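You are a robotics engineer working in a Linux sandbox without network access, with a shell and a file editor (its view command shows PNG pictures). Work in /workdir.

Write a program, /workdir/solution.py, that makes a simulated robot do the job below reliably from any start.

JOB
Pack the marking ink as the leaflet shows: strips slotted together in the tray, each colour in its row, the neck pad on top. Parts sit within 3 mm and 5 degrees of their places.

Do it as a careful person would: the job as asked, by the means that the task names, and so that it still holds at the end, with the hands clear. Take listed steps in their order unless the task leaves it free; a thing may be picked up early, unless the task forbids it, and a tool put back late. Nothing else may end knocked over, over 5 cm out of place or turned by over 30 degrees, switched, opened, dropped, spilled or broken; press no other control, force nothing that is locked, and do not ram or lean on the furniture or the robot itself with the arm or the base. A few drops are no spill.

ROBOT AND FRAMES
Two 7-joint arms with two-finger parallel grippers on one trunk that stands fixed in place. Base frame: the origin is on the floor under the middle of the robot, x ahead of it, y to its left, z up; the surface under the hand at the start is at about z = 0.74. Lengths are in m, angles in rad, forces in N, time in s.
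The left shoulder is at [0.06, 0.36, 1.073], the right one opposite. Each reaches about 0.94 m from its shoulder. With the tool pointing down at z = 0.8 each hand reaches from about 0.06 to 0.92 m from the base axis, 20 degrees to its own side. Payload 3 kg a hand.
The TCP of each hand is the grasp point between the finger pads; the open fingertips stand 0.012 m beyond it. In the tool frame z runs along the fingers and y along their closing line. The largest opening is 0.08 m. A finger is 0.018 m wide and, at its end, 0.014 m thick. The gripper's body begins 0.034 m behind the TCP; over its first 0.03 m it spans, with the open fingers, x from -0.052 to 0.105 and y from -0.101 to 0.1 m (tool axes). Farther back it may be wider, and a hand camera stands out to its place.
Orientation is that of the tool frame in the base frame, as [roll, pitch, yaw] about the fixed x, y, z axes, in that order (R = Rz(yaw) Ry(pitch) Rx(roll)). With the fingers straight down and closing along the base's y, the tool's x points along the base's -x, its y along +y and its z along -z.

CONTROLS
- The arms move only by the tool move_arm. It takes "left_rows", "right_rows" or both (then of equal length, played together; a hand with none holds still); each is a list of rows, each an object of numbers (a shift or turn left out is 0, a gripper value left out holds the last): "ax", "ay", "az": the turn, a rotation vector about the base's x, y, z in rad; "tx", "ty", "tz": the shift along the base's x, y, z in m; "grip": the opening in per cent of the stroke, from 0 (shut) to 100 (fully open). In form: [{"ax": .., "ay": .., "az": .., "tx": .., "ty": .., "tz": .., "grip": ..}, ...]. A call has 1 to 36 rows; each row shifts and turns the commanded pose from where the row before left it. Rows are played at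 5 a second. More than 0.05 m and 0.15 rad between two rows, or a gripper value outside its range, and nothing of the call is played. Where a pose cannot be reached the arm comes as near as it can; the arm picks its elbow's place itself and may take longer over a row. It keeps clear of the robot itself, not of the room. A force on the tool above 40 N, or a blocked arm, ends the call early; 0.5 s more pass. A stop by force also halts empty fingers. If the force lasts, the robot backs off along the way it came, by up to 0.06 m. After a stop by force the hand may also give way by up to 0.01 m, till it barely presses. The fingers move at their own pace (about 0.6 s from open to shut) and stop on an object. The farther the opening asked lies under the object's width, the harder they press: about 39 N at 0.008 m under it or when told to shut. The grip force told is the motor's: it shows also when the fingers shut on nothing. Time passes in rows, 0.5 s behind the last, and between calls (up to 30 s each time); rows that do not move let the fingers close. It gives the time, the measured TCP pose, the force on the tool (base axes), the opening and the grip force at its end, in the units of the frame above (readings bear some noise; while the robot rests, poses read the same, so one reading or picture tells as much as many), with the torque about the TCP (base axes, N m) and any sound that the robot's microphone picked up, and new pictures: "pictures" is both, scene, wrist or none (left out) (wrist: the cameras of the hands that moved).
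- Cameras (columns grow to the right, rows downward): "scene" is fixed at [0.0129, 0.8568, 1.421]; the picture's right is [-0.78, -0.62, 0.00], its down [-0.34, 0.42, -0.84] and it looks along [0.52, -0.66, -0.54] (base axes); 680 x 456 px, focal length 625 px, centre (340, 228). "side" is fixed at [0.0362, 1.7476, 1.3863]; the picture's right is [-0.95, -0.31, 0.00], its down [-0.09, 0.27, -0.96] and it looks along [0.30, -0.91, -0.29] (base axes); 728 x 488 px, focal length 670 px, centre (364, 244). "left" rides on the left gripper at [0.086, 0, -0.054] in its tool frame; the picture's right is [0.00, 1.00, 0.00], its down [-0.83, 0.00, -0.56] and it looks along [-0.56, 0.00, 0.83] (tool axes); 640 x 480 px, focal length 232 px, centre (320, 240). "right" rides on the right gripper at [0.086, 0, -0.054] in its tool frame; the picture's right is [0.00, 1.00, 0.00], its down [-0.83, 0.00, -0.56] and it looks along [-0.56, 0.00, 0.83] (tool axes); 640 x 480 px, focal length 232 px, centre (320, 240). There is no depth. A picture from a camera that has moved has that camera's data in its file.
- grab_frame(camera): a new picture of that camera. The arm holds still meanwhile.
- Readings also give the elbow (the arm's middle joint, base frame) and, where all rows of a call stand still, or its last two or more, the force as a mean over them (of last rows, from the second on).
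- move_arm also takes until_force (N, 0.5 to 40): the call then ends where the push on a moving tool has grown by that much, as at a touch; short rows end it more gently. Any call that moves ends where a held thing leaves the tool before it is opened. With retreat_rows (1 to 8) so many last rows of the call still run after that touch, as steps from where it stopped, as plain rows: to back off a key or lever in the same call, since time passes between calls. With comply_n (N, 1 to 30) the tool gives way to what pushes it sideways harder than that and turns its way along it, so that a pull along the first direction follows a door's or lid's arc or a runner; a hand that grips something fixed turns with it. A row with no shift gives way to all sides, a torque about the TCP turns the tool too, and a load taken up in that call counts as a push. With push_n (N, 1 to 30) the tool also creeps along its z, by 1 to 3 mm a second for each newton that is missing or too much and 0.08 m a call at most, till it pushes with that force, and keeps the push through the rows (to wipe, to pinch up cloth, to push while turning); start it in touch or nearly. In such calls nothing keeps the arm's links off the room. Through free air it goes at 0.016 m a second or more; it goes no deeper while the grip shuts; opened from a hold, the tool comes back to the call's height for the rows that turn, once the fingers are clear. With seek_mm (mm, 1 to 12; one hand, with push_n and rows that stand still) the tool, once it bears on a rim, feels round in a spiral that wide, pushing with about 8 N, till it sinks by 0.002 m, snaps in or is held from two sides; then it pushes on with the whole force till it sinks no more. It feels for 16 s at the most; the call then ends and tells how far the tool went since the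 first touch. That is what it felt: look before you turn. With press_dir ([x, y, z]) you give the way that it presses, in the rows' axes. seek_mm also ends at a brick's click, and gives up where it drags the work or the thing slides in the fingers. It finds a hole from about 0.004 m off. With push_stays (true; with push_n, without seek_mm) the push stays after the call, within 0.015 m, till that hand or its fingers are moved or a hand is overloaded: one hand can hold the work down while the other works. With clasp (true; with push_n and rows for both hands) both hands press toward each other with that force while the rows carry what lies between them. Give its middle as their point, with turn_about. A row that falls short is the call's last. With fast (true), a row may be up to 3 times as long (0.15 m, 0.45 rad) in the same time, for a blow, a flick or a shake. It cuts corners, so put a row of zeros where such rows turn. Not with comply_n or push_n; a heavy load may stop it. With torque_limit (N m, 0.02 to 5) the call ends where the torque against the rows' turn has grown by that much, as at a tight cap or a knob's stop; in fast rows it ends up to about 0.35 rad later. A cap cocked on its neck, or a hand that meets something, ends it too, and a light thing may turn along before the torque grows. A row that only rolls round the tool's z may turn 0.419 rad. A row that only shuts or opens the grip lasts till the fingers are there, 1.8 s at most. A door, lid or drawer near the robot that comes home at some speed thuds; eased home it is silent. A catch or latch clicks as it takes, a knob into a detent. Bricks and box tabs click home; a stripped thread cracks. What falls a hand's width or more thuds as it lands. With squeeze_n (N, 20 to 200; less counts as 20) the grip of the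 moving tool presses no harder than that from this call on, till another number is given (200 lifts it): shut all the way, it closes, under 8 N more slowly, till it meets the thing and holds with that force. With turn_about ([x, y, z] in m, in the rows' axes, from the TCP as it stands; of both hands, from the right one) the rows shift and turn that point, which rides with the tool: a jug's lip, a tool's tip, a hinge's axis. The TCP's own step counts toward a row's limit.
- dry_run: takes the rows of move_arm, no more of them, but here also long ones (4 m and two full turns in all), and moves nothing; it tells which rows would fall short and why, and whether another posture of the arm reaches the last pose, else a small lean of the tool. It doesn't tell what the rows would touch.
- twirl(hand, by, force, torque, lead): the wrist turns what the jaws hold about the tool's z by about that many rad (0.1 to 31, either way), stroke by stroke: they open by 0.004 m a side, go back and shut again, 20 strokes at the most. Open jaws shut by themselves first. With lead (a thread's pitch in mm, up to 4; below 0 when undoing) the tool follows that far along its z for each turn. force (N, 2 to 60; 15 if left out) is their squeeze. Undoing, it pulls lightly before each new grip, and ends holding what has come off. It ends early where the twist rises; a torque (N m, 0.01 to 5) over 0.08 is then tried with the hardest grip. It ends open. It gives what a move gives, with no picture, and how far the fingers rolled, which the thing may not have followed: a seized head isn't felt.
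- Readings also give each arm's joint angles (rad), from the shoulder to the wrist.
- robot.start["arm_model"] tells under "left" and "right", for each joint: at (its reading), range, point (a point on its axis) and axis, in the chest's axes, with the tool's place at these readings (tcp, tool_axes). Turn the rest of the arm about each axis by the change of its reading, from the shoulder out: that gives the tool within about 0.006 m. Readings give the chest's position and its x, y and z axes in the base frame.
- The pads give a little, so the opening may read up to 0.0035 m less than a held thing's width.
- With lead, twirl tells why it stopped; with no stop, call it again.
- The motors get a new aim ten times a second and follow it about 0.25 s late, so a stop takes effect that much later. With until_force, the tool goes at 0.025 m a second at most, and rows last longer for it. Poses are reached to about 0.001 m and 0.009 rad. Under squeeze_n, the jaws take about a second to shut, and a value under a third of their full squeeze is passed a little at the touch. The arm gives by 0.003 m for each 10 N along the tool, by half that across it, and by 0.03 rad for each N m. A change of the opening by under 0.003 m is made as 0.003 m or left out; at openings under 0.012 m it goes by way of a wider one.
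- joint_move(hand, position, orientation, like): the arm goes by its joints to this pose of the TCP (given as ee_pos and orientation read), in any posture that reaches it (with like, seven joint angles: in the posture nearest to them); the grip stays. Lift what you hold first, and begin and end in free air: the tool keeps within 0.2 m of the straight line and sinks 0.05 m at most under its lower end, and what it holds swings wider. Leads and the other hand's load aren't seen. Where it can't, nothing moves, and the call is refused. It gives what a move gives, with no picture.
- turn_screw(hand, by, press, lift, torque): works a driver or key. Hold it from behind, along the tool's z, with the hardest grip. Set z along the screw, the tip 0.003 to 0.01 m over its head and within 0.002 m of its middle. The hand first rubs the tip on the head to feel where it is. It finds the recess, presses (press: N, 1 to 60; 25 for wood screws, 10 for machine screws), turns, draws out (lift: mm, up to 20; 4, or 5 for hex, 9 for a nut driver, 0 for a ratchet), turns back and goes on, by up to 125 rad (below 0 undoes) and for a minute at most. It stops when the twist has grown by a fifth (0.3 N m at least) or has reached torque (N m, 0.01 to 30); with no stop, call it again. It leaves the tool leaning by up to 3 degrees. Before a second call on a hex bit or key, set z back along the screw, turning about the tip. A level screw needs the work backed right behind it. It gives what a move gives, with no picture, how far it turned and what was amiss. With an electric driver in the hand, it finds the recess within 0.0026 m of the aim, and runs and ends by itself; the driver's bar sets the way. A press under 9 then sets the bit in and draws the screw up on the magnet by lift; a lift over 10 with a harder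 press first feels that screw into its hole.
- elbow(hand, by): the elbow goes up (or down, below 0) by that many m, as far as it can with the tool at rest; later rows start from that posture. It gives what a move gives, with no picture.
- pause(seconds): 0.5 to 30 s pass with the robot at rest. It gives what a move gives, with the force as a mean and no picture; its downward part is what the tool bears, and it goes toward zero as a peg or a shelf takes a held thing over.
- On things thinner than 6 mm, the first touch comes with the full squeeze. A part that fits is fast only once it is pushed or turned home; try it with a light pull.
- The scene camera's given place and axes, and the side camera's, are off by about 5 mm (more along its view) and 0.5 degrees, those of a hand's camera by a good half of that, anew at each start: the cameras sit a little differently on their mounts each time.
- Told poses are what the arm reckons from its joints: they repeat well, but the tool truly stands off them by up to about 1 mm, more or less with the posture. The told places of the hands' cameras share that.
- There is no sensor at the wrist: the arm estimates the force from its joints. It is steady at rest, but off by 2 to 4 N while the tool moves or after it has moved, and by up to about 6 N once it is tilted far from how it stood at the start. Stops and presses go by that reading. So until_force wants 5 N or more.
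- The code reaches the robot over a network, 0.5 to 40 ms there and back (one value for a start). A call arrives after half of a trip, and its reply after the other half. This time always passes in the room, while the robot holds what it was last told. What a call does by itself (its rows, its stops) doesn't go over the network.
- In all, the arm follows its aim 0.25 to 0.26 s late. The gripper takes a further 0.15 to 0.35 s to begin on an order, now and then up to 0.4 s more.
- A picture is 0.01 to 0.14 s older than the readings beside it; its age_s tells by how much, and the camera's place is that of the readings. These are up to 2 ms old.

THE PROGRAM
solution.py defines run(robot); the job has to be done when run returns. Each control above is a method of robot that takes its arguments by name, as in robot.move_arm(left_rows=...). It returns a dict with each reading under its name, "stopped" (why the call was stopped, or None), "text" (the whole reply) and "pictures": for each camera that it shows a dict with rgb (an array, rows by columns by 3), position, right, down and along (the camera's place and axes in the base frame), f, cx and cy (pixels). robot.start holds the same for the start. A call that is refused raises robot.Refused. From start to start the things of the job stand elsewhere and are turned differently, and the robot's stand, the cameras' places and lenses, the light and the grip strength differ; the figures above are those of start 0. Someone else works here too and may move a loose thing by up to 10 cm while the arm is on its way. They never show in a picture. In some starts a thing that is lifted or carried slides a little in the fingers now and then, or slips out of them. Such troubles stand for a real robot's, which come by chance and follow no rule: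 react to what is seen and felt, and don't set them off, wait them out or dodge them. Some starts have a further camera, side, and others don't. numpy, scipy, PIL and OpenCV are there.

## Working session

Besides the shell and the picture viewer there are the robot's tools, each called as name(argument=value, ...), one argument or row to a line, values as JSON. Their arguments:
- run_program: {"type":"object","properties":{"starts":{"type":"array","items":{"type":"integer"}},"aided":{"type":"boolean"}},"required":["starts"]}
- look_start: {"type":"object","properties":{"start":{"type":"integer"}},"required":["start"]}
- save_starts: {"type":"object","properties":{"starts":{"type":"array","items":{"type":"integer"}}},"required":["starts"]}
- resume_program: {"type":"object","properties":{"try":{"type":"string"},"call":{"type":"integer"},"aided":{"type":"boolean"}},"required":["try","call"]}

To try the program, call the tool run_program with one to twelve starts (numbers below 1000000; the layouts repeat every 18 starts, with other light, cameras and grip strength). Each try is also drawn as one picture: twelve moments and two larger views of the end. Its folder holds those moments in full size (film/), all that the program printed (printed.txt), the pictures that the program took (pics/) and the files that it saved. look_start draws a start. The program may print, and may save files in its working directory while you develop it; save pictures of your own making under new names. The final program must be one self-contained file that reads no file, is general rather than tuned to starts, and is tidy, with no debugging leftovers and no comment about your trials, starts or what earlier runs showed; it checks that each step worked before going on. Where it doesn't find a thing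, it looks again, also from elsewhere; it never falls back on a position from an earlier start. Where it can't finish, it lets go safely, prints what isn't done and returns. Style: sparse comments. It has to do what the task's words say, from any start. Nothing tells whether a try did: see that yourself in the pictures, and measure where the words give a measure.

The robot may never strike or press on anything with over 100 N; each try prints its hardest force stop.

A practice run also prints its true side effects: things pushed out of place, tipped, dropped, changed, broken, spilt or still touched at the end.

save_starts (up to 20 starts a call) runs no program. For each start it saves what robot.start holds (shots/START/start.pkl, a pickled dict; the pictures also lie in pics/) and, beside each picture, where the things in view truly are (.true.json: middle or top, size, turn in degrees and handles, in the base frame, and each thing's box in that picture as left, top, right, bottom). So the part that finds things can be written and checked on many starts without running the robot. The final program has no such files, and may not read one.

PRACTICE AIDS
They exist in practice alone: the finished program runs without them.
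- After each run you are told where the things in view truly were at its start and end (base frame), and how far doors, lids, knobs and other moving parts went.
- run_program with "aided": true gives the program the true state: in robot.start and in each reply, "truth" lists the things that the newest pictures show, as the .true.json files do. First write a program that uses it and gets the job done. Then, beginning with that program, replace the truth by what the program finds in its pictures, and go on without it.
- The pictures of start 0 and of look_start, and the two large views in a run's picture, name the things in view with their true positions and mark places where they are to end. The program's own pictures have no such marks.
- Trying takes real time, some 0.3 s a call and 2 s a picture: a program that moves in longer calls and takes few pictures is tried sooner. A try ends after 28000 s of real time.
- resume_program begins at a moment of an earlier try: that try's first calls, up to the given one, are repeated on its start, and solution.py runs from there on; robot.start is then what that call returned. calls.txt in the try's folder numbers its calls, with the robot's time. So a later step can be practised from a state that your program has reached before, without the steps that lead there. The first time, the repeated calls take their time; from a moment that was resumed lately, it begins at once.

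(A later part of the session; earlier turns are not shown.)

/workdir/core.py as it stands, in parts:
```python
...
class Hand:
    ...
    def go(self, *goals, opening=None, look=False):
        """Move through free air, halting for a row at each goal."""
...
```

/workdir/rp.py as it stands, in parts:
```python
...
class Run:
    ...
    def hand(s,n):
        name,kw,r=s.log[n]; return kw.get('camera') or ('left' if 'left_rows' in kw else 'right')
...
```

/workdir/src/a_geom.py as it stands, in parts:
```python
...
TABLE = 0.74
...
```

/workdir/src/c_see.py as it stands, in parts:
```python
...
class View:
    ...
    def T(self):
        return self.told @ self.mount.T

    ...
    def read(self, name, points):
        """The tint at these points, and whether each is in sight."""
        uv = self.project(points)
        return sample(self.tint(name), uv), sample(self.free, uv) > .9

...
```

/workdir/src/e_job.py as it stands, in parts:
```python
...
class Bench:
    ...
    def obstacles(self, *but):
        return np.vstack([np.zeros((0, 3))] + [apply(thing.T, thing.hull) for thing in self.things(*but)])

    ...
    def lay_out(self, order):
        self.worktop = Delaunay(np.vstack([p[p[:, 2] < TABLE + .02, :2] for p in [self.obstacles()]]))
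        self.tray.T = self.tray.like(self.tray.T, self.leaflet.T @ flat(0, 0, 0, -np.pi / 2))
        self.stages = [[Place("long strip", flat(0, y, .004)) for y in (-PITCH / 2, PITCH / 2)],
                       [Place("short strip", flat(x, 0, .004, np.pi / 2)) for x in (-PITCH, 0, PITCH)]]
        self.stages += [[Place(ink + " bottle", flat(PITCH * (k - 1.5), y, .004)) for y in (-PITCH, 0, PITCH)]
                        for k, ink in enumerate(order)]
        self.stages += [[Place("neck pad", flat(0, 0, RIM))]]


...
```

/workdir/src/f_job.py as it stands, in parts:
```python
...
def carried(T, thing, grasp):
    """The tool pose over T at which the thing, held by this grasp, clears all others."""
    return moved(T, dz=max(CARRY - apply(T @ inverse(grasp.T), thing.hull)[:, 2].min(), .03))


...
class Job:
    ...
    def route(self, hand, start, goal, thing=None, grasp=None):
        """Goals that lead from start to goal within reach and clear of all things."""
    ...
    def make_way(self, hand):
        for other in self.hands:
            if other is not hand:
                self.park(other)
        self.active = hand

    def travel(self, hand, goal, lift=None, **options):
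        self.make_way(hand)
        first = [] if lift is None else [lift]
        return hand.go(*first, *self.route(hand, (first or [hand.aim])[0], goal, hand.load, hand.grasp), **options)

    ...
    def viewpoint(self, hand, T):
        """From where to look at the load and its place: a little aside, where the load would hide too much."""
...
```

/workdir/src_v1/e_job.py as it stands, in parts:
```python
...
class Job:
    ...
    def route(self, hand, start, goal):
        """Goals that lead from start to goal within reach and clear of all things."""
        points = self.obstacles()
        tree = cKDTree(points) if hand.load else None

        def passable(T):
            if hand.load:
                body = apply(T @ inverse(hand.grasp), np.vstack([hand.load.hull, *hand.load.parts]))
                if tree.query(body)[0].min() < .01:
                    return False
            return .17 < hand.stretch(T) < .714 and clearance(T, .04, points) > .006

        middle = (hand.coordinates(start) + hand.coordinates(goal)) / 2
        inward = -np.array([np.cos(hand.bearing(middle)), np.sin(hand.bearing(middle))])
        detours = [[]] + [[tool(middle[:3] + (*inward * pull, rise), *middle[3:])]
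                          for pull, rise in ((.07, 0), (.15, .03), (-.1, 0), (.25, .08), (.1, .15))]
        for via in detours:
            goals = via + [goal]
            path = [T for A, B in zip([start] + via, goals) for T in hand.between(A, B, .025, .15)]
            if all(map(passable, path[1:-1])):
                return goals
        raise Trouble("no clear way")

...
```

```bash
cd /workdir && cat src/f_job.py
```

```text
# ---------------------------------------------------------------- the job

CARRY = TABLE + .114
LOOKOUTS = (
    {"left": (((.50, .40, 1.06), 0, -.3), ((.64, .14, 1.06), 0, -.2)),
     "right": (((.47, -.28, 1.06), 0, -.3), ((.68, -.16, 1.06), 0, -.2))},
    {"left": (((.66, .46, 1.06), -1.2, -.2), ((.42, .12, 1.06), -1.2, -.3)),
     "right": (((.42, -.10, 1.06), 1.2, -.3), ((.70, -.40, 1.06), 1.0, -.1))},
)
SETBACKS = 14
Plan = collections.namedtuple("Plan", "hand thing grasp pick index put")


def carried(T, thing, grasp):
    """The tool pose over T at which the thing, held by this grasp, clears all others."""
    return moved(T, dz=max(CARRY - apply(T @ inverse(grasp.T), thing.hull)[:, 2].min(), .03))


def best_poses(hand, thing, T, grasp, opening, points):
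    """Tool poses that hold the thing at T by this grasp, each with its cost, cheapest first."""
    found, rise = [], carried(T @ grasp.T, thing, grasp)[2, 3] - (T @ grasp.T)[2, 3]
    points = points[np.linalg.norm(points - T[:3, 3], axis=1) < .42]
    for variant in thing.variants(T):
        pose = variant @ grasp.T
        cost = max(hand.strain(pose), hand.strain(moved(pose, dz=rise)))
        if cost < np.inf and (gap := clearance(pose, opening, points)) > .0015:
            found.append((cost + 1.5 * ramp(gap, .012, .0015), pose))
    return sorted(found, key=lambda option: option[0])


class Job:
    def __init__(self, robot):
        self.hands = [Hand(robot, name) for name in ("left", "right")]
        self.bench = Bench()
        self.active, self.rounds, self.mishap = self.hands[0], 0, None

    # ---- moving about

    def route(self, hand, start, goal, thing=None, grasp=None):
        """Goals that lead from start to goal within reach and clear of all things."""
        points = self.bench.obstacles(thing)
        tree = cKDTree(points) if thing else None

        def passable(T):
            if thing and tree.query(apply(T @ inverse(grasp.T), thing.bulk))[0].min() < .01:
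                return False
            return .17 < hand.stretch(T) < .714 and clearance(T, .04, points) > .006

        middle = (hand.coordinates(start) + hand.coordinates(goal)) / 2
        inward = -np.array([np.cos(hand.bearing(middle)), np.sin(hand.bearing(middle))])
        detours = [[]] + [[tool(middle[:3] + (*inward * pull, rise), *middle[3:])] for pull, rise in (
            (.07, 0), (0, .05), (.15, .03), (-.1, 0), (.08, .09), (.25, .08), (.1, .15))]
        for via in detours:
            goals = via + [goal]
            path = [T for A, B in zip([start] + via, goals) for T in hand.between(A, B, .025, .15)]
            if all(map(passable, path[1:-1])):
                return goals
        raise Trouble("there is no clear way")

    def park(self, hand):
        if apart(hand.aim, hand.rest) > .01:
            self.active = hand
            hand.go(*self.route(hand, hand.aim, hand.rest, hand.load, hand.grasp))

    def make_way(self, hand):
        for other in self.hands:
            if other is not hand:
                self.park(other)
        self.active = hand

    def travel(self, hand, goal, lift=None, **options):
        self.make_way(hand)
        first = [] if lift is None else [lift]
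        return hand.go(*first, *self.route(hand, (first or [hand.aim])[0], goal, hand.load, hand.grasp), **options)

    # ---- looking

    def look_from(self, hand, T):
        return hand.unmasked(self.travel(hand, T, opening=None if hand.load else .08, look=True))

    def look_round(self):
        self.rounds += 1
        return [self.look_from(hand, tool(*spot)) for hand in sorted(self.hands, key=lambda h: h is not self.active)
                for spot in LOOKOUTS[(self.rounds - 1) % 2][hand.name]]

    def look_closely(self, xy, hand=None):
        """Views of one spot with the wrist turned this way and that."""
        hand = hand or min(self.hands, key=lambda h: np.linalg.norm(h.shoulder[:2] - xy))
        bearing, points, views = hand.bearing(xy), self.bench.obstacles(), []
        inward = -np.array([np.cos(bearing), np.sin(bearing)])
        for turn, height, lean in ((1.4, .26, 0), (.7, .2, 0), (0, .21, -.25), (-.7, .2, 0), (-1.6, .26, 0)):
            poses = (tool((*(xy + inward * pull), TABLE + height + .04 * bool(hand.load)), bearing + hand.side * turn, lean)
                     for pull in np.r_[.02:.5:.01, 0:-.2:-.01])
            T = next((T for T in poses if .25 < hand.stretch(T) < .69 and clearance(T, .08, points) > .029), None)
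            if T is not None:
                views.append(self.look_from(hand, T))
        return views

    def survey(self):
        """Find all things anew, looking closer and from elsewhere for as long as something is amiss."""
        bench, views = self.bench, self.look_round()
        if bench.take_stock(views) and all(bottle.upright for bottle in bench.bottles):
            return
        for xy in [bottle.middle[:2] for bottle in bench.bottles if not bottle.upright] or [self.mishap]:
            views += self.look_closely(xy)
        if not bench.take_stock(views):
            if not bench.take_stock(views + self.look_round() + self.look_closely(bench.tray.xy)):
                raise Trouble("not all parts can be found")

    def calibrate(self, hand):
        """Learn the seat of the hand's camera from views of the tray."""
        tray = self.bench.tray
        views, hand.mount.T, hand.mount.swell = self.look_closely(tray.xy, hand), np.eye(4), 0.0
        match = fit(tray, views, tray.T, (.05, .05, .001, 0, 0, .5), reaches=(16, 12, 8, 5, 3, 2, 2, 2), mount=hand.mount)
        if match.share < .7 or match.clash > .05:
            hand.mount.T, hand.mount.swell = np.eye(4), 0.0
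            raise Trouble("the views of the tray disagree")
        tray.T = flat(*match.T[:2, 3], TABLE, heading(match.T))
        return views

    def prepare(self):
        self.bench = bench = Bench()
        views = self.look_round()
        for thing in (bench.tray, bench.leaflet):
            thing.T = next(iter(search(thing, views, count=1)), None)
            if thing.T is None:
                raise Trouble(f"the {thing.name} is not in sight")
        for hand in sorted(self.hands, key=lambda h: h is not self.active):
            views += self.calibrate(hand)
        if not bench.take_stock(views) and not bench.take_stock(views := self.look_round() + self.look_round()):
            raise Trouble("not all parts can be found")
        bench.lay_out(bench.read_leaflet(views))

    # ---- planning

    def plans(self, things, targets):
        """Ways to take one of the things and set it down at one of the targets, the cheapest first."""
        options = []
        around = [self.bench.obstacles(thing) for thing in things]
        everything = around[0] if len(things) == 1 else self.bench.obstacles()
        for grasp, hand in itertools.product(things[0].grasps, self.hands):
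            if len(options) >= 8 and grasp.cost > sorted(cost for cost, _ in options)[7]:
                continue
            starts = [(*start, thing) for thing, points in zip(things, around)
                      for start in best_poses(hand, thing, thing.T, grasp, grasp.wide, points)[:2]]
            ends = [(*end, index) for index, T in enumerate(targets if starts else ())
                    for end in best_poses(hand, things[0], T, grasp, grasp.narrow, everything)[:2]]
            options += [(grasp.cost + a + b + .2 * (hand is not self.active), Plan(hand, thing, grasp, pick, index, put))
                        for (a, pick, thing), (b, put, index) in itertools.product(starts, ends)]
        return [plan for _, plan in sorted(options, key=lambda option: option[0])]

    def choose(self, things, targets, tries=12):
        for plan in self.plans(things, targets)[:tries]:
            hand, thing, grasp, pick, _, put = plan
            self.make_way(hand)
            over = carried(pick, thing, grasp)
            try:
                way = self.route(hand, hand.aim, over) + [pick, over]
                way += self.route(hand, over, carried(put, thing, grasp), thing, grasp) + [put]
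            except Trouble:
                continue
            if hand.reaches(way):
                return plan
        return None

    def can_take(self, thing, points, grasps=None):
        return any(best_poses(hand, thing, thing.T, grasp, grasp.wide, points)
                   for grasp in grasps or thing.grasps for hand in self.hands)

    # ---- handling

    def pick(self, plan):
        bench, (hand, thing, grasp, pose) = self.bench, plan[:4]
        seen = bench.rack if isinstance(thing, Strip) else thing
        link = inverse(seen.T) @ pose
        bench.refresh(seen, self.travel(hand, carried(pose, thing, grasp), opening=grasp.wide, look=True), .01)
        pose = seen.T @ link
        hand.go(pose @ frame((0, 0, -.03)))
        if hand.feel(pose, look=True) > .002:
            raise Trouble(f"something is in the way at the {thing.name}")
        bench.refresh(copy.copy(seen), hand.view(), .006)
        hand.grip(0)
        off = twist(inverse(pose) @ hand.T) * (1, 0, 1, 0, 1, 0)
        hand.load, hand.grasp = thing, grasp._replace(T=grasp.T @ frame(off[:3], off[3:]))
        if not hand.holding:
            hand.load = None
            raise Trouble(f"the fingers did not close on the {thing.name}")
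        bench.held, hand.origin = thing, pose @ inverse(grasp.T)
        bench.rack.strips = [strip for strip in bench.rack.strips if strip is not thing]
        bench.bottles = [bottle for bottle in bench.bottles if bottle is not thing]

    def check_grasp(self, hand, view):
        """Measure how the load now sits in the fingers."""
        thing, T = hand.load, view.tool @ inverse(hand.grasp.T)
        if not hand.holding:
            raise Trouble(f"the {thing.name} has left the hand")
        if isinstance(thing, Strip):
            view = view.behind([apply(other.T, other.bulk) for other in self.bench.things()])
            match = fit(thing, [view], T, (.002, .001, 0, 0, 0, .005), view.tool, (20, 10, 5, 3))
            T = T @ frame(((inverse(T) @ match.T)[0, 3], 0, 0))
        elif isinstance(thing, Pad):
            match = fit(thing, [view], T, (.003, .002, .002, .01, .02, .01), view.tool)
            T = match.T if match.good else T
        else:
            for droop in (0, .15, -.15, .3, -.3, .5, -.5):
                start = view.tool @ frame(turn=(0, droop, 0)) @ inverse(hand.grasp.T)
                match = fit(thing, [view], start, (.003, .0003, .003, .005, .05, .005), view.tool)
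                if match.good:
                    T = match.T if apart(T, match.T) > .003 else T
                    break
        hand.grasp = hand.grasp._replace(T=inverse(T) @ view.tool)

    def viewpoint(self, hand, T):
        """From where to look at the load and its place: a little aside, where the load would hide too much."""
        over = carried(T @ hand.grasp.T, hand.load, hand.grasp)
        aside = {Pad: -.06 * T[:3, 0], Strip: .045 * over[:3, 0] * (1, 1, 0)}.get(type(hand.load), np.zeros(3))
        for part in (1, .6, .3):
            there = moved(over, *aside * part)
            if hand.stretch(there) < .711 and clearance(there, .04, self.bench.obstacles()) > .01:
                return there
        return over

    def put(self, hand, T, anchor=None):
        """Carry the load to the pose T, which moves with the anchor; let it down, let go and look."""
        bench, thing = self.bench, hand.load
        view = self.travel(hand, self.viewpoint(hand, T), lift=carried(hand.aim, thing, hand.grasp)
                           if hand.aim[2, 3] < carried(hand.T, thing, hand.grasp)[2, 3] - .031 else None, look=True)
        self.check_grasp(hand, view)
        if anchor:
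            at = inverse(anchor.T) @ T
            bench.refresh(anchor, hand.unmasked(view), .01)
            T = anchor.T @ at
        pose = T @ hand.grasp.T
        over = carried(pose, thing, hand.grasp)
        hand.go(*[over] * (apart(over, hand.aim) > .006), moved(pose, dz=thing.entry + .008))
        if hand.feel(moved(pose, dz=-.003)) > .012:
            raise Trouble(f"the {thing.name} does not go down to its place")
        hand.grip(hand.grasp.narrow)
        hand.load, bench.held, thing.T = None, None, T
        return hand.go(over, look=True)

    def set_down(self, hand, T):
        """Put the load on the table, or a strip back into the rack."""
        bench, thing = self.bench, hand.load
        if isinstance(thing, Strip):
            T = thing.like(bench.rack.T @ thing.slot, hand.origin)
            self.put(hand, T, bench.rack)
            bench.rack.strips.append(thing)
        else:
            self.put(hand, T)
            bench.bottles += [thing] * isinstance(thing, Bottle)

    def seated(self, hand, place, thing, view):
        bench = self.bench
        if thing is bench.pad:
            views = self.look_closely(bench.tray.xy, hand)
            base = fit(bench.tray, [v.behind([apply(thing.T, thing.bulk)]) for v in views], bench.tray.T)
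            top = fit(thing, views, thing.T, reaches=(8, 5, 3, 2, 2))
            if not (base.good and top.good):
                raise Trouble("the neck pad does not show on the tray")
            bench.tray.T, thing.T = base.T, top.T
            return apart(top.T, base.T @ place.at) < .002
        bench.refresh(bench.tray, view, .015)
        T = bench.tray.T @ place.at
        return shows_strip(view, thing, T) if isinstance(thing, Strip) else shows_cap([view], thing, T)

    def step(self, places):
        """Bring one part to one of these places, or a step nearer to that; tells whether it is packed."""
        bench = self.bench
        things = ([bottle for bottle in bench.bottles if bench.tray.covers(bottle.middle)][:1]
                  or [thing for thing in bench.loose if thing.name == places[0].name])
        targets = [bench.tray.T @ place.at for place in places if place.name == things[0].name]
        plan = self.choose(things, targets)
        if not plan:
            self.relay(max(things, key=lambda thing: thing.T[2, 2]), targets)
            return False
        self.pick(plan)
        view = self.put(plan.hand, plan.put @ inverse(plan.grasp.T), bench.tray)
        if not self.seated(plan.hand, places[plan.index], plan.thing, view):
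            raise Trouble(f"the {plan.thing.name} does not sit right")
        places[plan.index].part = plan.thing
        return True

    # ---- bottles that no hand can pack from where they are

    def shift(self, thing, targets):
        """Move the thing to the first of these poses on the table that a hand can bring it to."""
        for T in targets:
            if plan := self.choose([thing], [T], 4):
                self.pick(plan)
                self.set_down(plan.hand, plan.put @ inverse(plan.grasp.T))
                return True
        return False

    def relay(self, bottle, targets):
        bench = self.bench
        if not isinstance(bottle, Bottle):
            raise Trouble(f"no hand can bring the {bottle.name} to its place")
        spots = bench.free_spots(.035, bottle)
        if self.can_take(bottle, bench.obstacles(bottle)):
            if self.shift(bottle, (T for T in spots[:20] if not targets or self.plans([bottle.at(T)], targets))):
                return
            steep = [grasp for grasp in bottle.grasps if .65 < grasp.T[2, 2] + 1.35 < .85]
            lying = (T @ flat(0, 0, 0, yaw) @ tipped(np.pi / 2, .02) for T in bench.free_spots(.07, bottle)[:8]
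                     for yaw in np.radians(np.arange(0, 360, 45)))
            if not bottle.upright and self.shift(bottle, (
                    T for T in lying if self.can_take(bottle.at(T), bench.obstacles(bottle), steep))):
                return
        near = sorted((other for other in bench.bottles if other is not bottle and apart(other.T, bottle.T) < .24),
                      key=lambda other: np.linalg.norm(other.middle - bottle.middle))
        blocking = (near[k] for k in range(len(near)) if self.can_take(bottle, bench.obstacles(bottle, *near[:k + 1])))
        blocker = next(blocking, None)
        if not blocker and not bottle.upright and self.shove(bottle):
            return self.survey()
        away = [T for T in spots if np.linalg.norm(T[:3, 3] - bottle.middle) > .2]
        if not any(self.shift(other, away[:20]) for other in [blocker] * bool(blocker) + near[:3]):
            raise Trouble(f"no hand can bring the {bottle.name} to its place")

    def shove(self, bottle):
        """Push a lying bottle lengthwise with the shut fingers to where it can be taken."""
        points, axis = self.bench.obstacles(bottle), bottle.T[:3, 2] * (1, 1, 0)
        low = cKDTree(points[points[:, 2] < bottle.middle[2] + .025, :2])
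        line = apply(bottle.T, grid([0], [0], np.linspace(0, BOTTLE_HEIGHT, 7)))
        for length, (sign, z) in itertools.product(np.arange(.05, .27, .03), ((1, -.02), (-1, BOTTLE_HEIGHT + .02))):
            way = sign * length * axis
            swept = np.vstack([line + part * way for part in np.linspace(0, 1, 12)])
            if (low.query(swept[:, :2])[0].min() < .012 or not self.bench.on_worktop(line + way).all()
                    or not self.can_take(bottle.at(moved(bottle.T, *way * (1 - .02 / length))), points)):
                continue
            for hand, roll in itertools.product(self.hands, (-np.pi / 2, np.pi / 2)):
                touch = Grasp(tool((0, 0, z), 0, 0, roll) @ frame((0, 0, -.007)), 0, 0, 0, 0)
                for _, start in best_poses(hand, bottle, bottle.T, touch, 0, points):
                    end = moved(start, *way)
                    path = [carried(start, bottle, touch), start, end, carried(end, bottle, touch)]
                    if all(clearance(T, 0, points) > .002 for T in hand.between(start, end, .015)):
                        self.make_way(hand)
                        if hand.reaches(self.route(hand, hand.aim, path[0]) + path[1:]):
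                            self.travel(hand, path[0], opening=0)
                            if hand.feel(start) < .003:
                                hand.feel(end)
                            hand.go(moved(hand.aim, dz=path[3][2, 3] - hand.aim[2, 3]))
                            return True
        return False

    # ---- setbacks

    def withdraw(self):
        """Lift the working hand clear, with its load if it still has it."""
        hand = self.active
        self.mishap = hand.T[:2, 3]
        for other in self.hands:
            if other.load and not other.holding:
                other.load = self.bench.held = None
        if not hand.load and hand.reply[hand.name + "_grip_force"] > 5:
            hand.grip(min(hand.opening + .013, .08))
        height = CARRY + .088 if not hand.load else carried(hand.aim, hand.load, hand.grasp)[2, 3]
        if hand.aim[2, 3] < height - .031:
            hand.go(moved(hand.aim, dz=height - hand.aim[2, 3]))

    def put_back(self):
        for hand in self.hands:
            if hand.load:
                self.set_down(hand, hand.origin)

    def work(self):
        setbacks, lost = 0, False
        while True:
            try:
                if lost:
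                    self.withdraw()
                if not self.bench.stages:
                    self.prepare()
                elif lost:
                    self.survey()
                    self.put_back()
                lost = False
                stage = next((stage for stage in self.bench.stages if not all(place.part for place in stage)), None)
                if not stage:
                    return
                setbacks = 0 if self.step([place for place in stage if not place.part]) else setbacks + 1
                if setbacks > SETBACKS:
                    raise Trouble(f"the {stage[0].name} can't be brought to its place")
            except Trouble:
                setbacks, lost = setbacks + 2, True
                if setbacks > SETBACKS:
                    raise

    def finish(self):
        """Leave with empty hands, whatever came before."""
        for action in (self.withdraw, self.put_back, self.lower_load, *(lambda h=h: self.park(h) for h in self.hands)):
            try:
                action()
            except Trouble as trouble:
                print("While clearing the hands:", trouble)

    def lower_load(self):
        for hand in self.hands:
            if hand.load:
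                over = hand.aim
                hand.feel(moved(over, dz=TABLE - apply(over @ inverse(hand.grasp.T), hand.load.bulk)[:, 2].min()))
                hand.grip(hand.grasp.wide)
                hand.load = self.bench.held = None
                hand.go(over)


def run(robot):
    job = Job(robot)
    try:
        job.work()
    except Trouble as trouble:
        left = collections.Counter(PARTS) - collections.Counter(part.name for part in job.bench.packed)
        print(f"Stopped, since {trouble}. Not packed:", ", ".join(f"{count} x {name}" for name, count in left.items()))
    job.finish()
```

```bash
cd /workdir && python - <<'E'
import re
p='src/f_job.py'; s=open(p).read()
s=s.replace('''    def travel(self, hand, goal, lift=None, **options):
        self.make_way(hand)
        first = [] if lift is None else [lift]
        return hand.go(*first, *self.route(hand, (first or [hand.aim])[0], goal, hand.load, hand.grasp), **options)
''','''    def travel(self, hand, goal, **options):
        self.make_way(hand)
        return hand.go(*self.route(hand, hand.aim, goal, hand.load, hand.grasp), **options)
''')
s=s.replace('''        bench.bottles = [bottle for bottle in bench.bottles if bottle is not thing]

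    def check_grasp''','''        bench.bottles = [bottle for bottle in bench.bottles if bottle is not thing]
        hand.go(carried(hand.aim, thing, hand.grasp))

    def check_grasp''')
s=s.replace('''        view = self.travel(hand, self.viewpoint(hand, T), lift=carried(hand.aim, thing, hand.grasp)
                           if hand.aim[2, 3] < carried(hand.T, thing, hand.grasp)[2, 3] - .031 else None, look=True)
''','''        view = self.travel(hand, self.viewpoint(hand, T), look=True)
''')
s=s.replace("if .65 < grasp.T[2, 2] + 1.35 < .85]","if -.71 < grasp.T[2, 2] < -.5]")
open(p,'w').write(s)
p='src/e_job.py'; s=open(p).read()
s=s.replace('''        self.worktop = Delaunay(np.vstack([p[p[:, 2] < TABLE + .02, :2] for p in [self.obstacles()]]))
''','''        points = self.obstacles()
        self.worktop = Delaunay(points[points[:, 2] < TABLE + .02, :2])
''')
open(p,'w').write(s)
E
cat src/z_debug.py; cat summ.sh; cat build.py; python build.py debug && python -c "import solution"
```

```text
# ==== development only ====
import pickle as _pickle, traceback as _tb, time as _time
_TXT = [None]
def _say(*a):
    print(*a, file=_TXT[0], flush=True)
def _p(T):
    return 'None' if T is None else '(%.4f,%.4f,%.4f,%.1f)' % (*T[:3, 3], np.degrees(heading(T)))
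class _Rec:
    def __init__(s, robot):
        s.robot, s.start, s.Refused = robot, robot.start, robot.Refused
        s.f = open('log.pkl', 'wb'); s.n = 0; s.clock = 0; s.truth = robot.start.get('truth')
        s.dump('start', {}, robot.start)
    def dump(s, name, kw, r):
        if isinstance(r, dict):
            r = dict(r)
            if r.get('pictures'):
                r['pictures'] = {k: {**p, 'rgb': cv2.imencode('.png', np.asarray(p['rgb']), [cv2.IMWRITE_PNG_COMPRESSION, 1])[1]} for k, p in r['pictures'].items()}
        _pickle.dump((name, kw, r), s.f); s.f.flush()
    def __getattr__(s, name):
        def call(**kw):
            s.n += 1
            try:
                r = getattr(s.robot, name)(**kw)
            except s.Refused as e:
                s.dump(name, kw, str(e)); _say('   refused', name, str(e)[:200]); raise
            s.dump(name, kw, r); s.clock = r.get('clock', s.clock); s.truth = r.get('truth') or s.truth
            if name == 'dry_run' and 'every row is in reach' not in r['text']: _say('   dry:', r['text'][:200])
            if r.get('stopped') and "row's line" not in r['stopped']: _say('   stop:', s.n, s.clock, r['stopped'][:100])
            for w in ('thud', 'click', 'crack'):
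                if w in r.get('text', ''): _say('   sound', s.n, w)
            return r
        return call
def _wrap(cls, name, show):
    f = getattr(cls, name)
    def g(self, *a, **k):
        try:
            r = f(self, *a, **k)
        except Trouble as e:
            if not getattr(e, 'told', 0): _say('!! TROUBLE', _R[0].n, _R[0].clock, name, e); e.told = 1
            raise
        t = show(self, r, *a, **k)
        if t: _say('%d %.0fs %s %s' % (_R[0].n, _R[0].clock, name, t))
        return r
    setattr(cls, name, g)
_R = [None]
def _m(m): return 'none' if not m else 's%.2f c%.2f h%d' % (m.share, m.clash, m.hits)
def _v(x): return '[' + ' '.join('%.1f' % (1000 * a) for a in x) + ']'
def _held(job, hand):
    tr = [t for t in _R[0].truth or [] if t['name'].split()[0] == hand.load.name.split()[0]]
    T = hand.T @ inverse(hand.grasp.T); c = apply(T, [0, 0, .048 if 'bottle' in hand.load.name else .033])
    t = min(tr, key=lambda t: np.linalg.norm(t['centre'] - c), default=None)
    return '' if not t or np.linalg.norm(t['centre'] - c) > .05 else ' true %s tilt %s' % (_v((t['centre'] - c) @ hand.T[:3, :3]), t['tilt'])
_LAST = [None, None]
_fit = fit
def fit(thing, views, T, *a, **k):
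    _LAST[0] = _fit(thing, views, T, *a, **k); _LAST[1] = T
    return _LAST[0]
def _b(b): return '%s%.3f,%.3f' % (b.tint[:3], *b.middle[:2]) + ('' if b.upright and b.T[2, 3] < .741 else '!z%.3f,t%.0f,h%.0f' % (b.middle[2], np.degrees(np.arccos(b.T[2, 2])), np.degrees(np.arctan2(b.T[1, 2], b.T[0, 2]))))
_wrap(Bench, 'locate', lambda s, r, thing, views, *a: '%s %s %s' % (thing.name, _p(thing.T), _m(r)))
_refresh = Bench.refresh
def _refresh2(s, thing, view, within):
    try: _refresh(s, thing, view, within)
    finally: _say('%d %.0fs refresh %s %s %s d%.1f' % (_R[0].n, _R[0].clock, thing.name, _p(_LAST[0].T), _m(_LAST[0]), 1000 * apart(_LAST[0].T, _LAST[1])))
Bench.refresh = _refresh2
_wrap(Job, 'calibrate', lambda s, r, hand: '%s %s %.2f' % (hand.name, _v(twist(hand.mount.T)), hand.mount.swell))
_wrap(Bench, 'take_stock', lambda s, r, v: '%s %s' % (r, ' '.join(map(_b, s.bottles))))
_wrap(Bench, 'read_leaflet', lambda s, r, v: str(r))
_wrap(Job, 'choose', lambda s, r, *a, **k: None if not r else '== %s %s grasp %.2f lean %.2f/%.2f roll %.2f pick %.3f put %.3f' % (r.hand.name, r.thing.name, r.grasp.cost / 2, r.hand.coordinates(r.pick)[4], r.hand.coordinates(r.put)[4], r.hand.coordinates(r.pick)[5], r.hand.stretch(r.pick), r.hand.stretch(r.put)))
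_wrap(Job, 'check_grasp', lambda s, r, hand, view: '%s %s %s' % (hand.load.name, _m(_LAST[0]), _v(twist(inverse(view.tool) @ _LAST[0].T @ inverse(_LAST[1]) @ view.tool))) + ' w%.1f' % (hand.opening * 1000) + _held(s, hand))
_wrap(Job, 'seated', lambda s, r, hand, place, thing, view: '%s %s' % (place.name, r) + (' %s %s' % (_v(twist(inverse(s.bench.tray.T) @ thing.like(thing.T, s.bench.tray.T))), _m(_LAST[0])) if thing is s.bench.pad else ''))
_wrap(Hand, 'feel', lambda s, r, *a, **k: '%.1f F%s' % (r * 1000, s.reply[s.name + '_contact_force']))
_wrap(Job, 'shift', lambda s, r, thing, t: 'RELAY %s %s' % (r, _b(thing)))
_wrap(Job, 'shove', lambda s, r, *a: 'SHOVE %s' % r)
_wrap(Job, 'survey', lambda s, r: 'odd: ' + str([(t['name'][:5], t['centre'], t['yaw'], t['tilt']) for t in _R[0].truth or [] if t['tilt'] > 2]) + ' seen ' + ' '.join(_b(b) for b in s.bench.bottles if '!' in _b(b)))
for _n in ('step', 'prepare', 'withdraw', 'put_back'): _wrap(Job, _n, lambda *a, **k: None)
_run = run
def run(robot, out='dbg.txt', rec=_Rec):
    _TXT[0] = open(out, 'w'); _R[0] = rec(robot)
    try:
        _run(_R[0])
    except Exception:
        _say(_tb.format_exc()); raise
    _say('END', _R[0].n, _R[0].clock)
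#!/bin/bash
for d in runs/$1_start*; do echo "--- $d $(tail -1 $d/dbg.txt | cut -c1-100) $(cat $d/printed.txt | head -2 | cut -c1-200)"; grep -E "TROUBLE|seated.*False|RELAY|stop:|sound|odd|Error|refused" $d/dbg.txt | cut -c1-${2:-170} | head -${3:-8}; done
import glob,sys
src=''.join(open(f).read() for f in sorted(glob.glob('src/[a-y]_*.py')))
open('core.py','w').write(src)
if len(sys.argv)>1:
    if sys.argv[1]=='debug': src+=open('src/z_debug.py').read()
    open('solution.py','w').write(src.rstrip()+'\n')
```

run_program(
  starts=[14,15,16,17,2,6],
  aided=true,
)

```text
start 14: the program crashed; ended at 62 s after 24 calls; force stops 0; side effects: ip long0 is still touched; picture: runs/010_start14/film.png
truly, at the start (base frame, m): bottle tray middle [0.647, 0.095, 0.775], turned 83.0 degrees; long strip middle [0.663, 0.366, 0.785], turned -87.0 degrees; long strip middle [0.703, 0.369, 0.785], turned -87.0 degrees; short strip middle [0.543, 0.359, 0.785], turned -87.0 degrees; short strip middle [0.583, 0.362, 0.785], turned -87.0 degrees; short strip middle [0.623, 0.364, 0.785], turned -87.0 degrees; black marking ink bottle middle [0.555, -0.176, 0.788], turned -156.0 degrees; black marking ink bottle middle [0.45, -0.229, 0.788], turned -115.0 degrees; black marking ink bottle middle [0.778, -0.259, 0.788], turned 143.0 degrees; blue marking ink bottle middle [0.643, -0.171, 0.788], turned 143.0 degrees; blue marking ink bottle middle [0.349, -0.174, 0.788], turned 137.0 degrees; blue marking ink bottle middle [0.459, -0.148, 0.788], turned -112.0 degrees; red marking ink bottle middle [0.688, -0.259, 0.788], turned 69.0 degrees; red marking ink bottle middle [0.793, -0.064, 0.788], turned 26.0 degrees; red marking ink bottle middle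 [0.519, -0.313, 0.788], turned 58.0 degrees; green marking ink bottle middle [0.633, -0.05, 0.788], turned -169.0 degrees
truly, at the end (base frame, m): bottle tray middle [0.647, 0.095, 0.775], turned 83.0 degrees; long strip middle [0.63, 0.142, 0.887], turned -98.0 degrees; long strip middle [0.702, 0.369, 0.785], turned -87.0 degrees; short strip middle [0.542, 0.36, 0.785], turned -87.0 degrees; short strip middle [0.582, 0.362, 0.785], turned -87.0 degrees; short strip middle [0.622, 0.364, 0.785], turned -87.0 degrees; black marking ink bottle middle [0.555, -0.176, 0.788], turned -156.0 degrees; black marking ink bottle middle [0.45, -0.229, 0.788], turned -115.0 degrees; black marking ink bottle middle [0.778, -0.259, 0.788], turned 143.0 degrees; blue marking ink bottle middle [0.643, -0.171, 0.788], turned 143.0 degrees; blue marking ink bottle middle [0.349, -0.174, 0.788], turned 137.0 degrees; blue marking ink bottle middle [0.459, -0.148, 0.788], turned -112.0 degrees; red marking ink bottle middle [0.688, -0.259, 0.788], turned 69.0 degrees; red marking ink bottle middle [0.793, -0.064, 0.788], turned 26.0 degrees; red marking ink bottle middle [0.519, -0.313, 0.788], turned 58.0 degrees; green marking ink bottle middle [0.633, -0.05, 0.788], turned -169.0 degrees
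Traceback (most recent call last):
  File "solution.py", line 1330, in run
    _run(_R[0])
    ~~~~^^^^^^^
  File "solution.py", line 1244, in run
    job.work()
    ~~~~~~~~^^
  File "solution.py", line 1215, in work
    setbacks = 0 if self.step([place for place in stage if not place.part]) else setbacks + 1
                    ~~~~~~~~~^^^^^^^^^^^^^^^^^^^^^^^^^^^^^^^^^^^^^^^^^^^^^^
  File "solution.py", line 1287, in g
    r = f(self, *a, **k)
  File "solution.py", line 1113, in step
    view = self.put(plan.hand, plan.put @ inverse(plan.grasp.T), bench.tray)
  File "solution.py", line 1070, in put
    hand.go(*[over] * (apart(over, hand.aim) > .006), moved(pose, dz=thing.entry + .008))
             ~~~~~~~^~~~~~~~~~~~~~~~~~~~~~~~~~~~~~~~
TypeError: can't multiply sequence by non-int of type 'numpy.bool'

start 15: the program crashed; ended at 63 s after 24 calls; force stops 0; side effects: ip long0 is still touched; picture: runs/010_start15/film.png
truly, at the start (base frame, m): bottle tray middle [0.677, 0.136, 0.775], turned -178.0 degrees; long strip middle [0.656, 0.351, 0.785], turned -90.0 degrees; long strip middle [0.696, 0.351, 0.785], turned -90.0 degrees; short strip middle [0.536, 0.352, 0.785], turned -90.0 degrees; short strip middle [0.576, 0.351, 0.785], turned -90.0 degrees; short strip middle [0.616, 0.351, 0.785], turned -90.0 degrees; black marking ink bottle middle [0.824, -0.131, 0.788], turned 9.0 degrees; black marking ink bottle middle [0.66, -0.163, 0.788], turned -24.0 degrees; black marking ink bottle middle [0.719, -0.235, 0.788], turned -169.0 degrees; blue marking ink bottle middle [0.636, -0.071, 0.788], turned 86.0 degrees; blue marking ink bottle middle [0.821, -0.207, 0.788], turned -5.0 degrees; blue marking ink bottle middle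 [0.597, -0.382, 0.788], turned -20.0 degrees; red marking ink bottle middle [0.685, -0.36, 0.788], turned -62.0 degrees; red marking ink bottle middle [0.622, 0.0, 0.788], turned -103.0 degrees; red marking ink bottle middle [0.531, -0.247, 0.788], turned -144.0 degrees; green marking ink bottle middle [0.446, -0.107, 0.788], turned -14.0 degrees
truly, at the end (base frame, m): bottle tray middle [0.677, 0.136, 0.775], turned -178.0 degrees; long strip middle [0.63, 0.157, 0.886], turned 1.0 degrees; long strip middle [0.696, 0.351, 0.785], turned -90.0 degrees; short strip middle [0.536, 0.351, 0.785], turned -90.0 degrees; short strip middle [0.577, 0.351, 0.785], turned -90.0 degrees; short strip middle [0.617, 0.351, 0.785], turned -90.0 degrees; black marking ink bottle middle [0.824, -0.131, 0.788], turned 9.0 degrees; black marking ink bottle middle [0.66, -0.163, 0.788], turned -24.0 degrees; black marking ink bottle middle [0.719, -0.235, 0.788], turned -169.0 degrees; blue marking ink bottle middle [0.636, -0.071, 0.788], turned 86.0 degrees; blue marking ink bottle middle [0.821, -0.207, 0.788], turned -5.0 degrees; blue marking ink bottle middle [0.597, -0.382, 0.788], turned -20.0 degrees; red marking ink bottle middle [0.685, -0.36, 0.788], turned -62.0 degrees; red marking ink bottle middle [0.622, 0.0, 0.788], turned -103.0 degrees; red marking ink bottle middle [0.531, -0.247, 0.788], turned -144.0 degrees; green marking ink bottle middle [0.446, -0.107, 0.788], turned -14.0 degrees
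Traceback (most recent call last):
  File "solution.py", line 1330, in run
    _run(_R[0])
    ~~~~^^^^^^^
  File "solution.py", line 1244, in run
    job.work()
    ~~~~~~~~^^
  File "solution.py", line 1215, in work
    setbacks = 0 if self.step([place for place in stage if not place.part]) else setbacks + 1
                    ~~~~~~~~~^^^^^^^^^^^^^^^^^^^^^^^^^^^^^^^^^^^^^^^^^^^^^^
  File "solution.py", line 1287, in g
    r = f(self, *a, **k)
  File "solution.py", line 1113, in step
    view = self.put(plan.hand, plan.put @ inverse(plan.grasp.T), bench.tray)
  File "solution.py", line 1070, in put
    hand.go(*[over] * (apart(over, hand.aim) > .006), moved(pose, dz=thing.entry + .008))
             ~~~~~~~^~~~~~~~~~~~~~~~~~~~~~~~~~~~~~~~
TypeError: can't multiply sequence by non-int of type 'numpy.bool'

start 16: the program crashed; ended at 62 s after 24 calls; force stops 0; side effects: ip long0 is still touched; picture: runs/010_start16/film.png
truly, at the start (base frame, m): bottle tray middle [0.648, -0.021, 0.775], turned -91.0 degrees; long strip middle [0.711, 0.324, 0.785], turned -69.0 degrees; long strip middle [0.749, 0.338, 0.785], turned -69.0 degrees; short strip middle [0.6, 0.28, 0.785], turned -69.0 degrees; short strip middle [0.637, 0.295, 0.785], turned -69.0 degrees; short strip middle [0.674, 0.309, 0.785], turned -69.0 degrees; black marking ink bottle middle [0.873, -0.2, 0.788], turned 76.0 degrees; black marking ink bottle middle [0.554, -0.271, 0.788], turned 98.0 degrees; black marking ink bottle middle [0.756, -0.419, 0.788], turned 171.0 degrees; blue marking ink bottle middle [0.643, -0.345, 0.788], turned -60.0 degrees; blue marking ink bottle middle [0.568, -0.338, 0.788], turned 49.0 degrees; blue marking ink bottle middle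 [0.505, -0.177, 0.788], turned -135.0 degrees; red marking ink bottle middle [0.801, -0.215, 0.788], turned 172.0 degrees; red marking ink bottle middle [0.733, -0.225, 0.788], turned -145.0 degrees; red marking ink bottle middle [0.465, -0.379, 0.788], turned 38.0 degrees; green marking ink bottle middle [0.438, -0.313, 0.788], turned 89.0 degrees
truly, at the end (base frame, m): bottle tray middle [0.648, -0.021, 0.775], turned -91.0 degrees; long strip middle [0.626, 0.025, 0.887], turned -91.0 degrees; long strip middle [0.748, 0.338, 0.785], turned -69.0 degrees; short strip middle [0.599, 0.28, 0.785], turned -69.0 degrees; short strip middle [0.637, 0.295, 0.785], turned -69.0 degrees; short strip middle [0.674, 0.309, 0.785], turned -69.0 degrees; black marking ink bottle middle [0.873, -0.2, 0.788], turned 76.0 degrees; black marking ink bottle middle [0.554, -0.271, 0.788], turned 98.0 degrees; black marking ink bottle middle [0.756, -0.419, 0.788], turned 171.0 degrees; blue marking ink bottle middle [0.643, -0.345, 0.788], turned -60.0 degrees; blue marking ink bottle middle [0.568, -0.338, 0.788], turned 49.0 degrees; blue marking ink bottle middle [0.505, -0.177, 0.788], turned -135.0 degrees; red marking ink bottle middle [0.801, -0.215, 0.788], turned 172.0 degrees; red marking ink bottle middle [0.733, -0.225, 0.788], turned -145.0 degrees; red marking ink bottle middle [0.465, -0.379, 0.788], turned 38.0 degrees; green marking ink bottle middle [0.438, -0.313, 0.788], turned 89.0 degrees
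Traceback (most recent call last):
  File "solution.py", line 1330, in run
    _run(_R[0])
    ~~~~^^^^^^^
  File "solution.py", line 1244, in run
    job.work()
    ~~~~~~~~^^
  File "solution.py", line 1215, in work
    setbacks = 0 if self.step([place for place in stage if not place.part]) else setbacks + 1
                    ~~~~~~~~~^^^^^^^^^^^^^^^^^^^^^^^^^^^^^^^^^^^^^^^^^^^^^^
  File "solution.py", line 1287, in g
    r = f(self, *a, **k)
  File "solution.py", line 1113, in step
    view = self.put(plan.hand, plan.put @ inverse(plan.grasp.T), bench.tray)
  File "solution.py", line 1070, in put
    hand.go(*[over] * (apart(over, hand.aim) > .006), moved(pose, dz=thing.entry + .008))
             ~~~~~~~^~~~~~~~~~~~~~~~~~~~~~~~~~~~~~~~
TypeError: can't multiply sequence by non-int of type 'numpy.bool'

start 17: the program crashed; ended at 72 s after 24 calls; force stops 0; side effects: ip long0 is still touched; picture: runs/010_start17/film.png
truly, at the start (base frame, m): bottle tray middle [0.66, 0.214, 0.775], turned -91.0 degrees; long strip middle [0.601, 0.436, 0.785], turned -100.0 degrees; long strip middle [0.641, 0.429, 0.785], turned -100.0 degrees; short strip middle [0.483, 0.456, 0.785], turned -100.0 degrees; short strip middle [0.522, 0.45, 0.785], turned -100.0 degrees; short strip middle [0.562, 0.443, 0.785], turned -100.0 degrees; black marking ink bottle middle [0.705, -0.111, 0.788], turned 89.0 degrees; black marking ink bottle middle [0.404, -0.297, 0.788], turned 150.0 degrees; black marking ink bottle middle [0.791, -0.009, 0.788], turned 154.0 degrees; blue marking ink bottle middle [0.634, -0.189, 0.788], turned -92.0 degrees; blue marking ink bottle middle [0.75, 0.061, 0.788], turned -58.0 degrees; blue marking ink bottle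 middle [0.372, -0.044, 0.788], turned 69.0 degrees; red marking ink bottle middle [0.768, -0.154, 0.788], turned -76.0 degrees; red marking ink bottle middle [0.671, 0.021, 0.788], turned -108.0 degrees; red marking ink bottle middle [0.465, -0.185, 0.788], turned -64.0 degrees; green marking ink bottle middle [0.383, -0.21, 0.788], turned 67.0 degrees
truly, at the end (base frame, m): bottle tray middle [0.66, 0.214, 0.775], turned -91.0 degrees; long strip middle [0.638, 0.26, 0.887], turned 90.0 degrees; long strip middle [0.64, 0.43, 0.785], turned -99.0 degrees; short strip middle [0.482, 0.456, 0.785], turned -99.0 degrees; short strip middle [0.522, 0.449, 0.785], turned -99.0 degrees; short strip middle [0.561, 0.443, 0.785], turned -99.0 degrees; black marking ink bottle middle [0.705, -0.111, 0.788], turned 89.0 degrees; black marking ink bottle middle [0.404, -0.297, 0.788], turned 150.0 degrees; black marking ink bottle middle [0.791, -0.009, 0.788], turned 154.0 degrees; blue marking ink bottle middle [0.634, -0.189, 0.788], turned -92.0 degrees; blue marking ink bottle middle [0.75, 0.061, 0.788], turned -58.0 degrees; blue marking ink bottle middle [0.372, -0.044, 0.788], turned 69.0 degrees; red marking ink bottle middle [0.768, -0.154, 0.788], turned -76.0 degrees; red marking ink bottle middle [0.671, 0.021, 0.788], turned -108.0 degrees; red marking ink bottle middle [0.465, -0.185, 0.788], turned -64.0 degrees; green marking ink bottle middle [0.383, -0.21, 0.788], turned 67.0 degrees
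Traceback (most recent call last):
  File "solution.py", line 1330, in run
    _run(_R[0])
    ~~~~^^^^^^^
  File "solution.py", line 1244, in run
    job.work()
    ~~~~~~~~^^
  File "solution.py", line 1215, in work
    setbacks = 0 if self.step([place for place in stage if not place.part]) else setbacks + 1
                    ~~~~~~~~~^^^^^^^^^^^^^^^^^^^^^^^^^^^^^^^^^^^^^^^^^^^^^^
  File "solution.py", line 1287, in g
    r = f(self, *a, **k)
  File "solution.py", line 1113, in step
    view = self.put(plan.hand, plan.put @ inverse(plan.grasp.T), bench.tray)
  File "solution.py", line 1070, in put
    hand.go(*[over] * (apart(over, hand.aim) > .006), moved(pose, dz=thing.entry + .008))
             ~~~~~~~^~~~~~~~~~~~~~~~~~~~~~~~~~~~~~~~
TypeError: can't multiply sequence by non-int of type 'numpy.bool'

start 2: the program crashed; ended at 63 s after 24 calls; force stops 0; side effects: ip long0 is still touched; picture: runs/010_start2/film.png
truly, at the start (base frame, m): bottle tray middle [0.733, 0.082, 0.775], turned -87.0 degrees; long strip middle [0.775, 0.384, 0.785], turned -85.0 degrees; long strip middle [0.815, 0.387, 0.785], turned -85.0 degrees; short strip middle [0.656, 0.373, 0.785], turned -85.0 degrees; short strip middle [0.696, 0.377, 0.785], turned -85.0 degrees; short strip middle [0.736, 0.38, 0.785], turned -85.0 degrees; black marking ink bottle middle [0.466, -0.072, 0.788], turned -43.0 degrees; black marking ink bottle middle [0.763, -0.214, 0.788], turned -179.0 degrees; black marking ink bottle middle [0.476, -0.171, 0.788], turned 8.0 degrees; blue marking ink bottle middle [0.853, 0.051, 0.788], turned 23.0 degrees; blue marking ink bottle middle [0.531, 0.012, 0.788], turned -134.0 degrees; blue marking ink bottle middle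 [0.567, -0.246, 0.788], turned -170.0 degrees; red marking ink bottle middle [0.668, -0.092, 0.788], turned 23.0 degrees; red marking ink bottle middle [0.593, -0.121, 0.788], turned 21.0 degrees; red marking ink bottle middle [0.918, -0.154, 0.788], turned 88.0 degrees; green marking ink bottle middle [0.665, -0.171, 0.788], turned -39.0 degrees
truly, at the end (base frame, m): bottle tray middle [0.733, 0.082, 0.775], turned -87.0 degrees; long strip middle [0.708, 0.126, 0.887], turned -87.0 degrees; long strip middle [0.815, 0.387, 0.785], turned -85.0 degrees; short strip middle [0.656, 0.373, 0.785], turned -85.0 degrees; short strip middle [0.696, 0.377, 0.785], turned -85.0 degrees; short strip middle [0.736, 0.38, 0.785], turned -85.0 degrees; black marking ink bottle middle [0.466, -0.072, 0.788], turned -43.0 degrees; black marking ink bottle middle [0.763, -0.214, 0.788], turned -179.0 degrees; black marking ink bottle middle [0.476, -0.171, 0.788], turned 8.0 degrees; blue marking ink bottle middle [0.853, 0.051, 0.788], turned 23.0 degrees; blue marking ink bottle middle [0.531, 0.012, 0.788], turned -134.0 degrees; blue marking ink bottle middle [0.567, -0.246, 0.788], turned -170.0 degrees; red marking ink bottle middle [0.668, -0.092, 0.788], turned 23.0 degrees; red marking ink bottle middle [0.593, -0.121, 0.788], turned 21.0 degrees; red marking ink bottle middle [0.918, -0.154, 0.788], turned 88.0 degrees; green marking ink bottle middle [0.665, -0.171, 0.788], turned -39.0 degrees
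Traceback (most recent call last):
  File "solution.py", line 1330, in run
    _run(_R[0])
    ~~~~^^^^^^^
  File "solution.py", line 1244, in run
    job.work()
    ~~~~~~~~^^
  File "solution.py", line 1215, in work
    setbacks = 0 if self.step([place for place in stage if not place.part]) else setbacks + 1
                    ~~~~~~~~~^^^^^^^^^^^^^^^^^^^^^^^^^^^^^^^^^^^^^^^^^^^^^^
  File "solution.py", line 1287, in g
    r = f(self, *a, **k)
  File "solution.py", line 1113, in step
    view = self.put(plan.hand, plan.put @ inverse(plan.grasp.T), bench.tray)
  File "solution.py", line 1070, in put
    hand.go(*[over] * (apart(over, hand.aim) > .006), moved(pose, dz=thing.entry + .008))
             ~~~~~~~^~~~~~~~~~~~~~~~~~~~~~~~~~~~~~~~
TypeError: can't multiply sequence by non-int of type 'numpy.bool'

start 6: the program crashed; ended at 63 s after 24 calls; force stops 0; side effects: ip long0 is still touched; picture: runs/010_start6/film.png
truly, at the start (base frame, m): bottle tray middle [0.582, 0.04, 0.775], turned -91.0 degrees; long strip middle [0.504, 0.272, 0.785], turned -89.0 degrees; long strip middle [0.544, 0.273, 0.785], turned -89.0 degrees; short strip middle [0.384, 0.269, 0.785], turned -89.0 degrees; short strip middle [0.424, 0.27, 0.785], turned -89.0 degrees; short strip middle [0.464, 0.271, 0.785], turned -89.0 degrees; black marking ink bottle middle [0.64, -0.181, 0.788], turned 89.0 degrees; black marking ink bottle middle [0.483, -0.38, 0.788], turned -173.0 degrees; black marking ink bottle middle [0.389, -0.125, 0.788], turned 103.0 degrees; blue marking ink bottle middle [0.499, -0.153, 0.788], turned -124.0 degrees; blue marking ink bottle middle [0.7, -0.249, 0.788], turned 74.0 degrees; blue marking ink bottle middle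 [0.435, -0.304, 0.788], turned -86.0 degrees; red marking ink bottle middle [0.573, -0.241, 0.788], turned -36.0 degrees; red marking ink bottle middle [0.737, 0.084, 0.788], turned 30.0 degrees; red marking ink bottle middle [0.687, -0.443, 0.788], turned -172.0 degrees; green marking ink bottle middle [0.37, -0.269, 0.788], turned 157.0 degrees
truly, at the end (base frame, m): bottle tray middle [0.582, 0.04, 0.775], turned -91.0 degrees; long strip middle [0.56, 0.085, 0.887], turned -91.0 degrees; long strip middle [0.545, 0.273, 0.785], turned -89.0 degrees; short strip middle [0.385, 0.269, 0.785], turned -89.0 degrees; short strip middle [0.425, 0.27, 0.785], turned -89.0 degrees; short strip middle [0.465, 0.271, 0.785], turned -89.0 degrees; black marking ink bottle middle [0.64, -0.181, 0.788], turned 89.0 degrees; black marking ink bottle middle [0.483, -0.38, 0.788], turned -173.0 degrees; black marking ink bottle middle [0.389, -0.125, 0.788], turned 103.0 degrees; blue marking ink bottle middle [0.499, -0.153, 0.788], turned -124.0 degrees; blue marking ink bottle middle [0.7, -0.249, 0.788], turned 74.0 degrees; blue marking ink bottle middle [0.435, -0.304, 0.788], turned -86.0 degrees; red marking ink bottle middle [0.573, -0.241, 0.788], turned -36.0 degrees; red marking ink bottle middle [0.737, 0.084, 0.788], turned 30.0 degrees; red marking ink bottle middle [0.687, -0.443, 0.788], turned -172.0 degrees; green marking ink bottle middle [0.37, -0.269, 0.788], turned 157.0 degrees
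Traceback (most recent call last):
  File "solution.py", line 1330, in run
    _run(_R[0])
    ~~~~^^^^^^^
  File "solution.py", line 1244, in run
    job.work()
    ~~~~~~~~^^
  File "solution.py", line 1215, in work
    setbacks = 0 if self.step([place for place in stage if not place.part]) else setbacks + 1
                    ~~~~~~~~~^^^^^^^^^^^^^^^^^^^^^^^^^^^^^^^^^^^^^^^^^^^^^^
  File "solution.py", line 1287, in g
    r = f(self, *a, **k)
  File "solution.py", line 1113, in step
    view = self.put(plan.hand, plan.put @ inverse(plan.grasp.T), bench.tray)
  File "solution.py", line 1070, in put
    hand.go(*[over] * (apart(over, hand.aim) > .006), moved(pose, dz=thing.entry + .008))
             ~~~~~~~^~~~~~~~~~~~~~~~~~~~~~~~~~~~~~~~
TypeError: can't multiply sequence by non-int of type 'numpy.bool'
```

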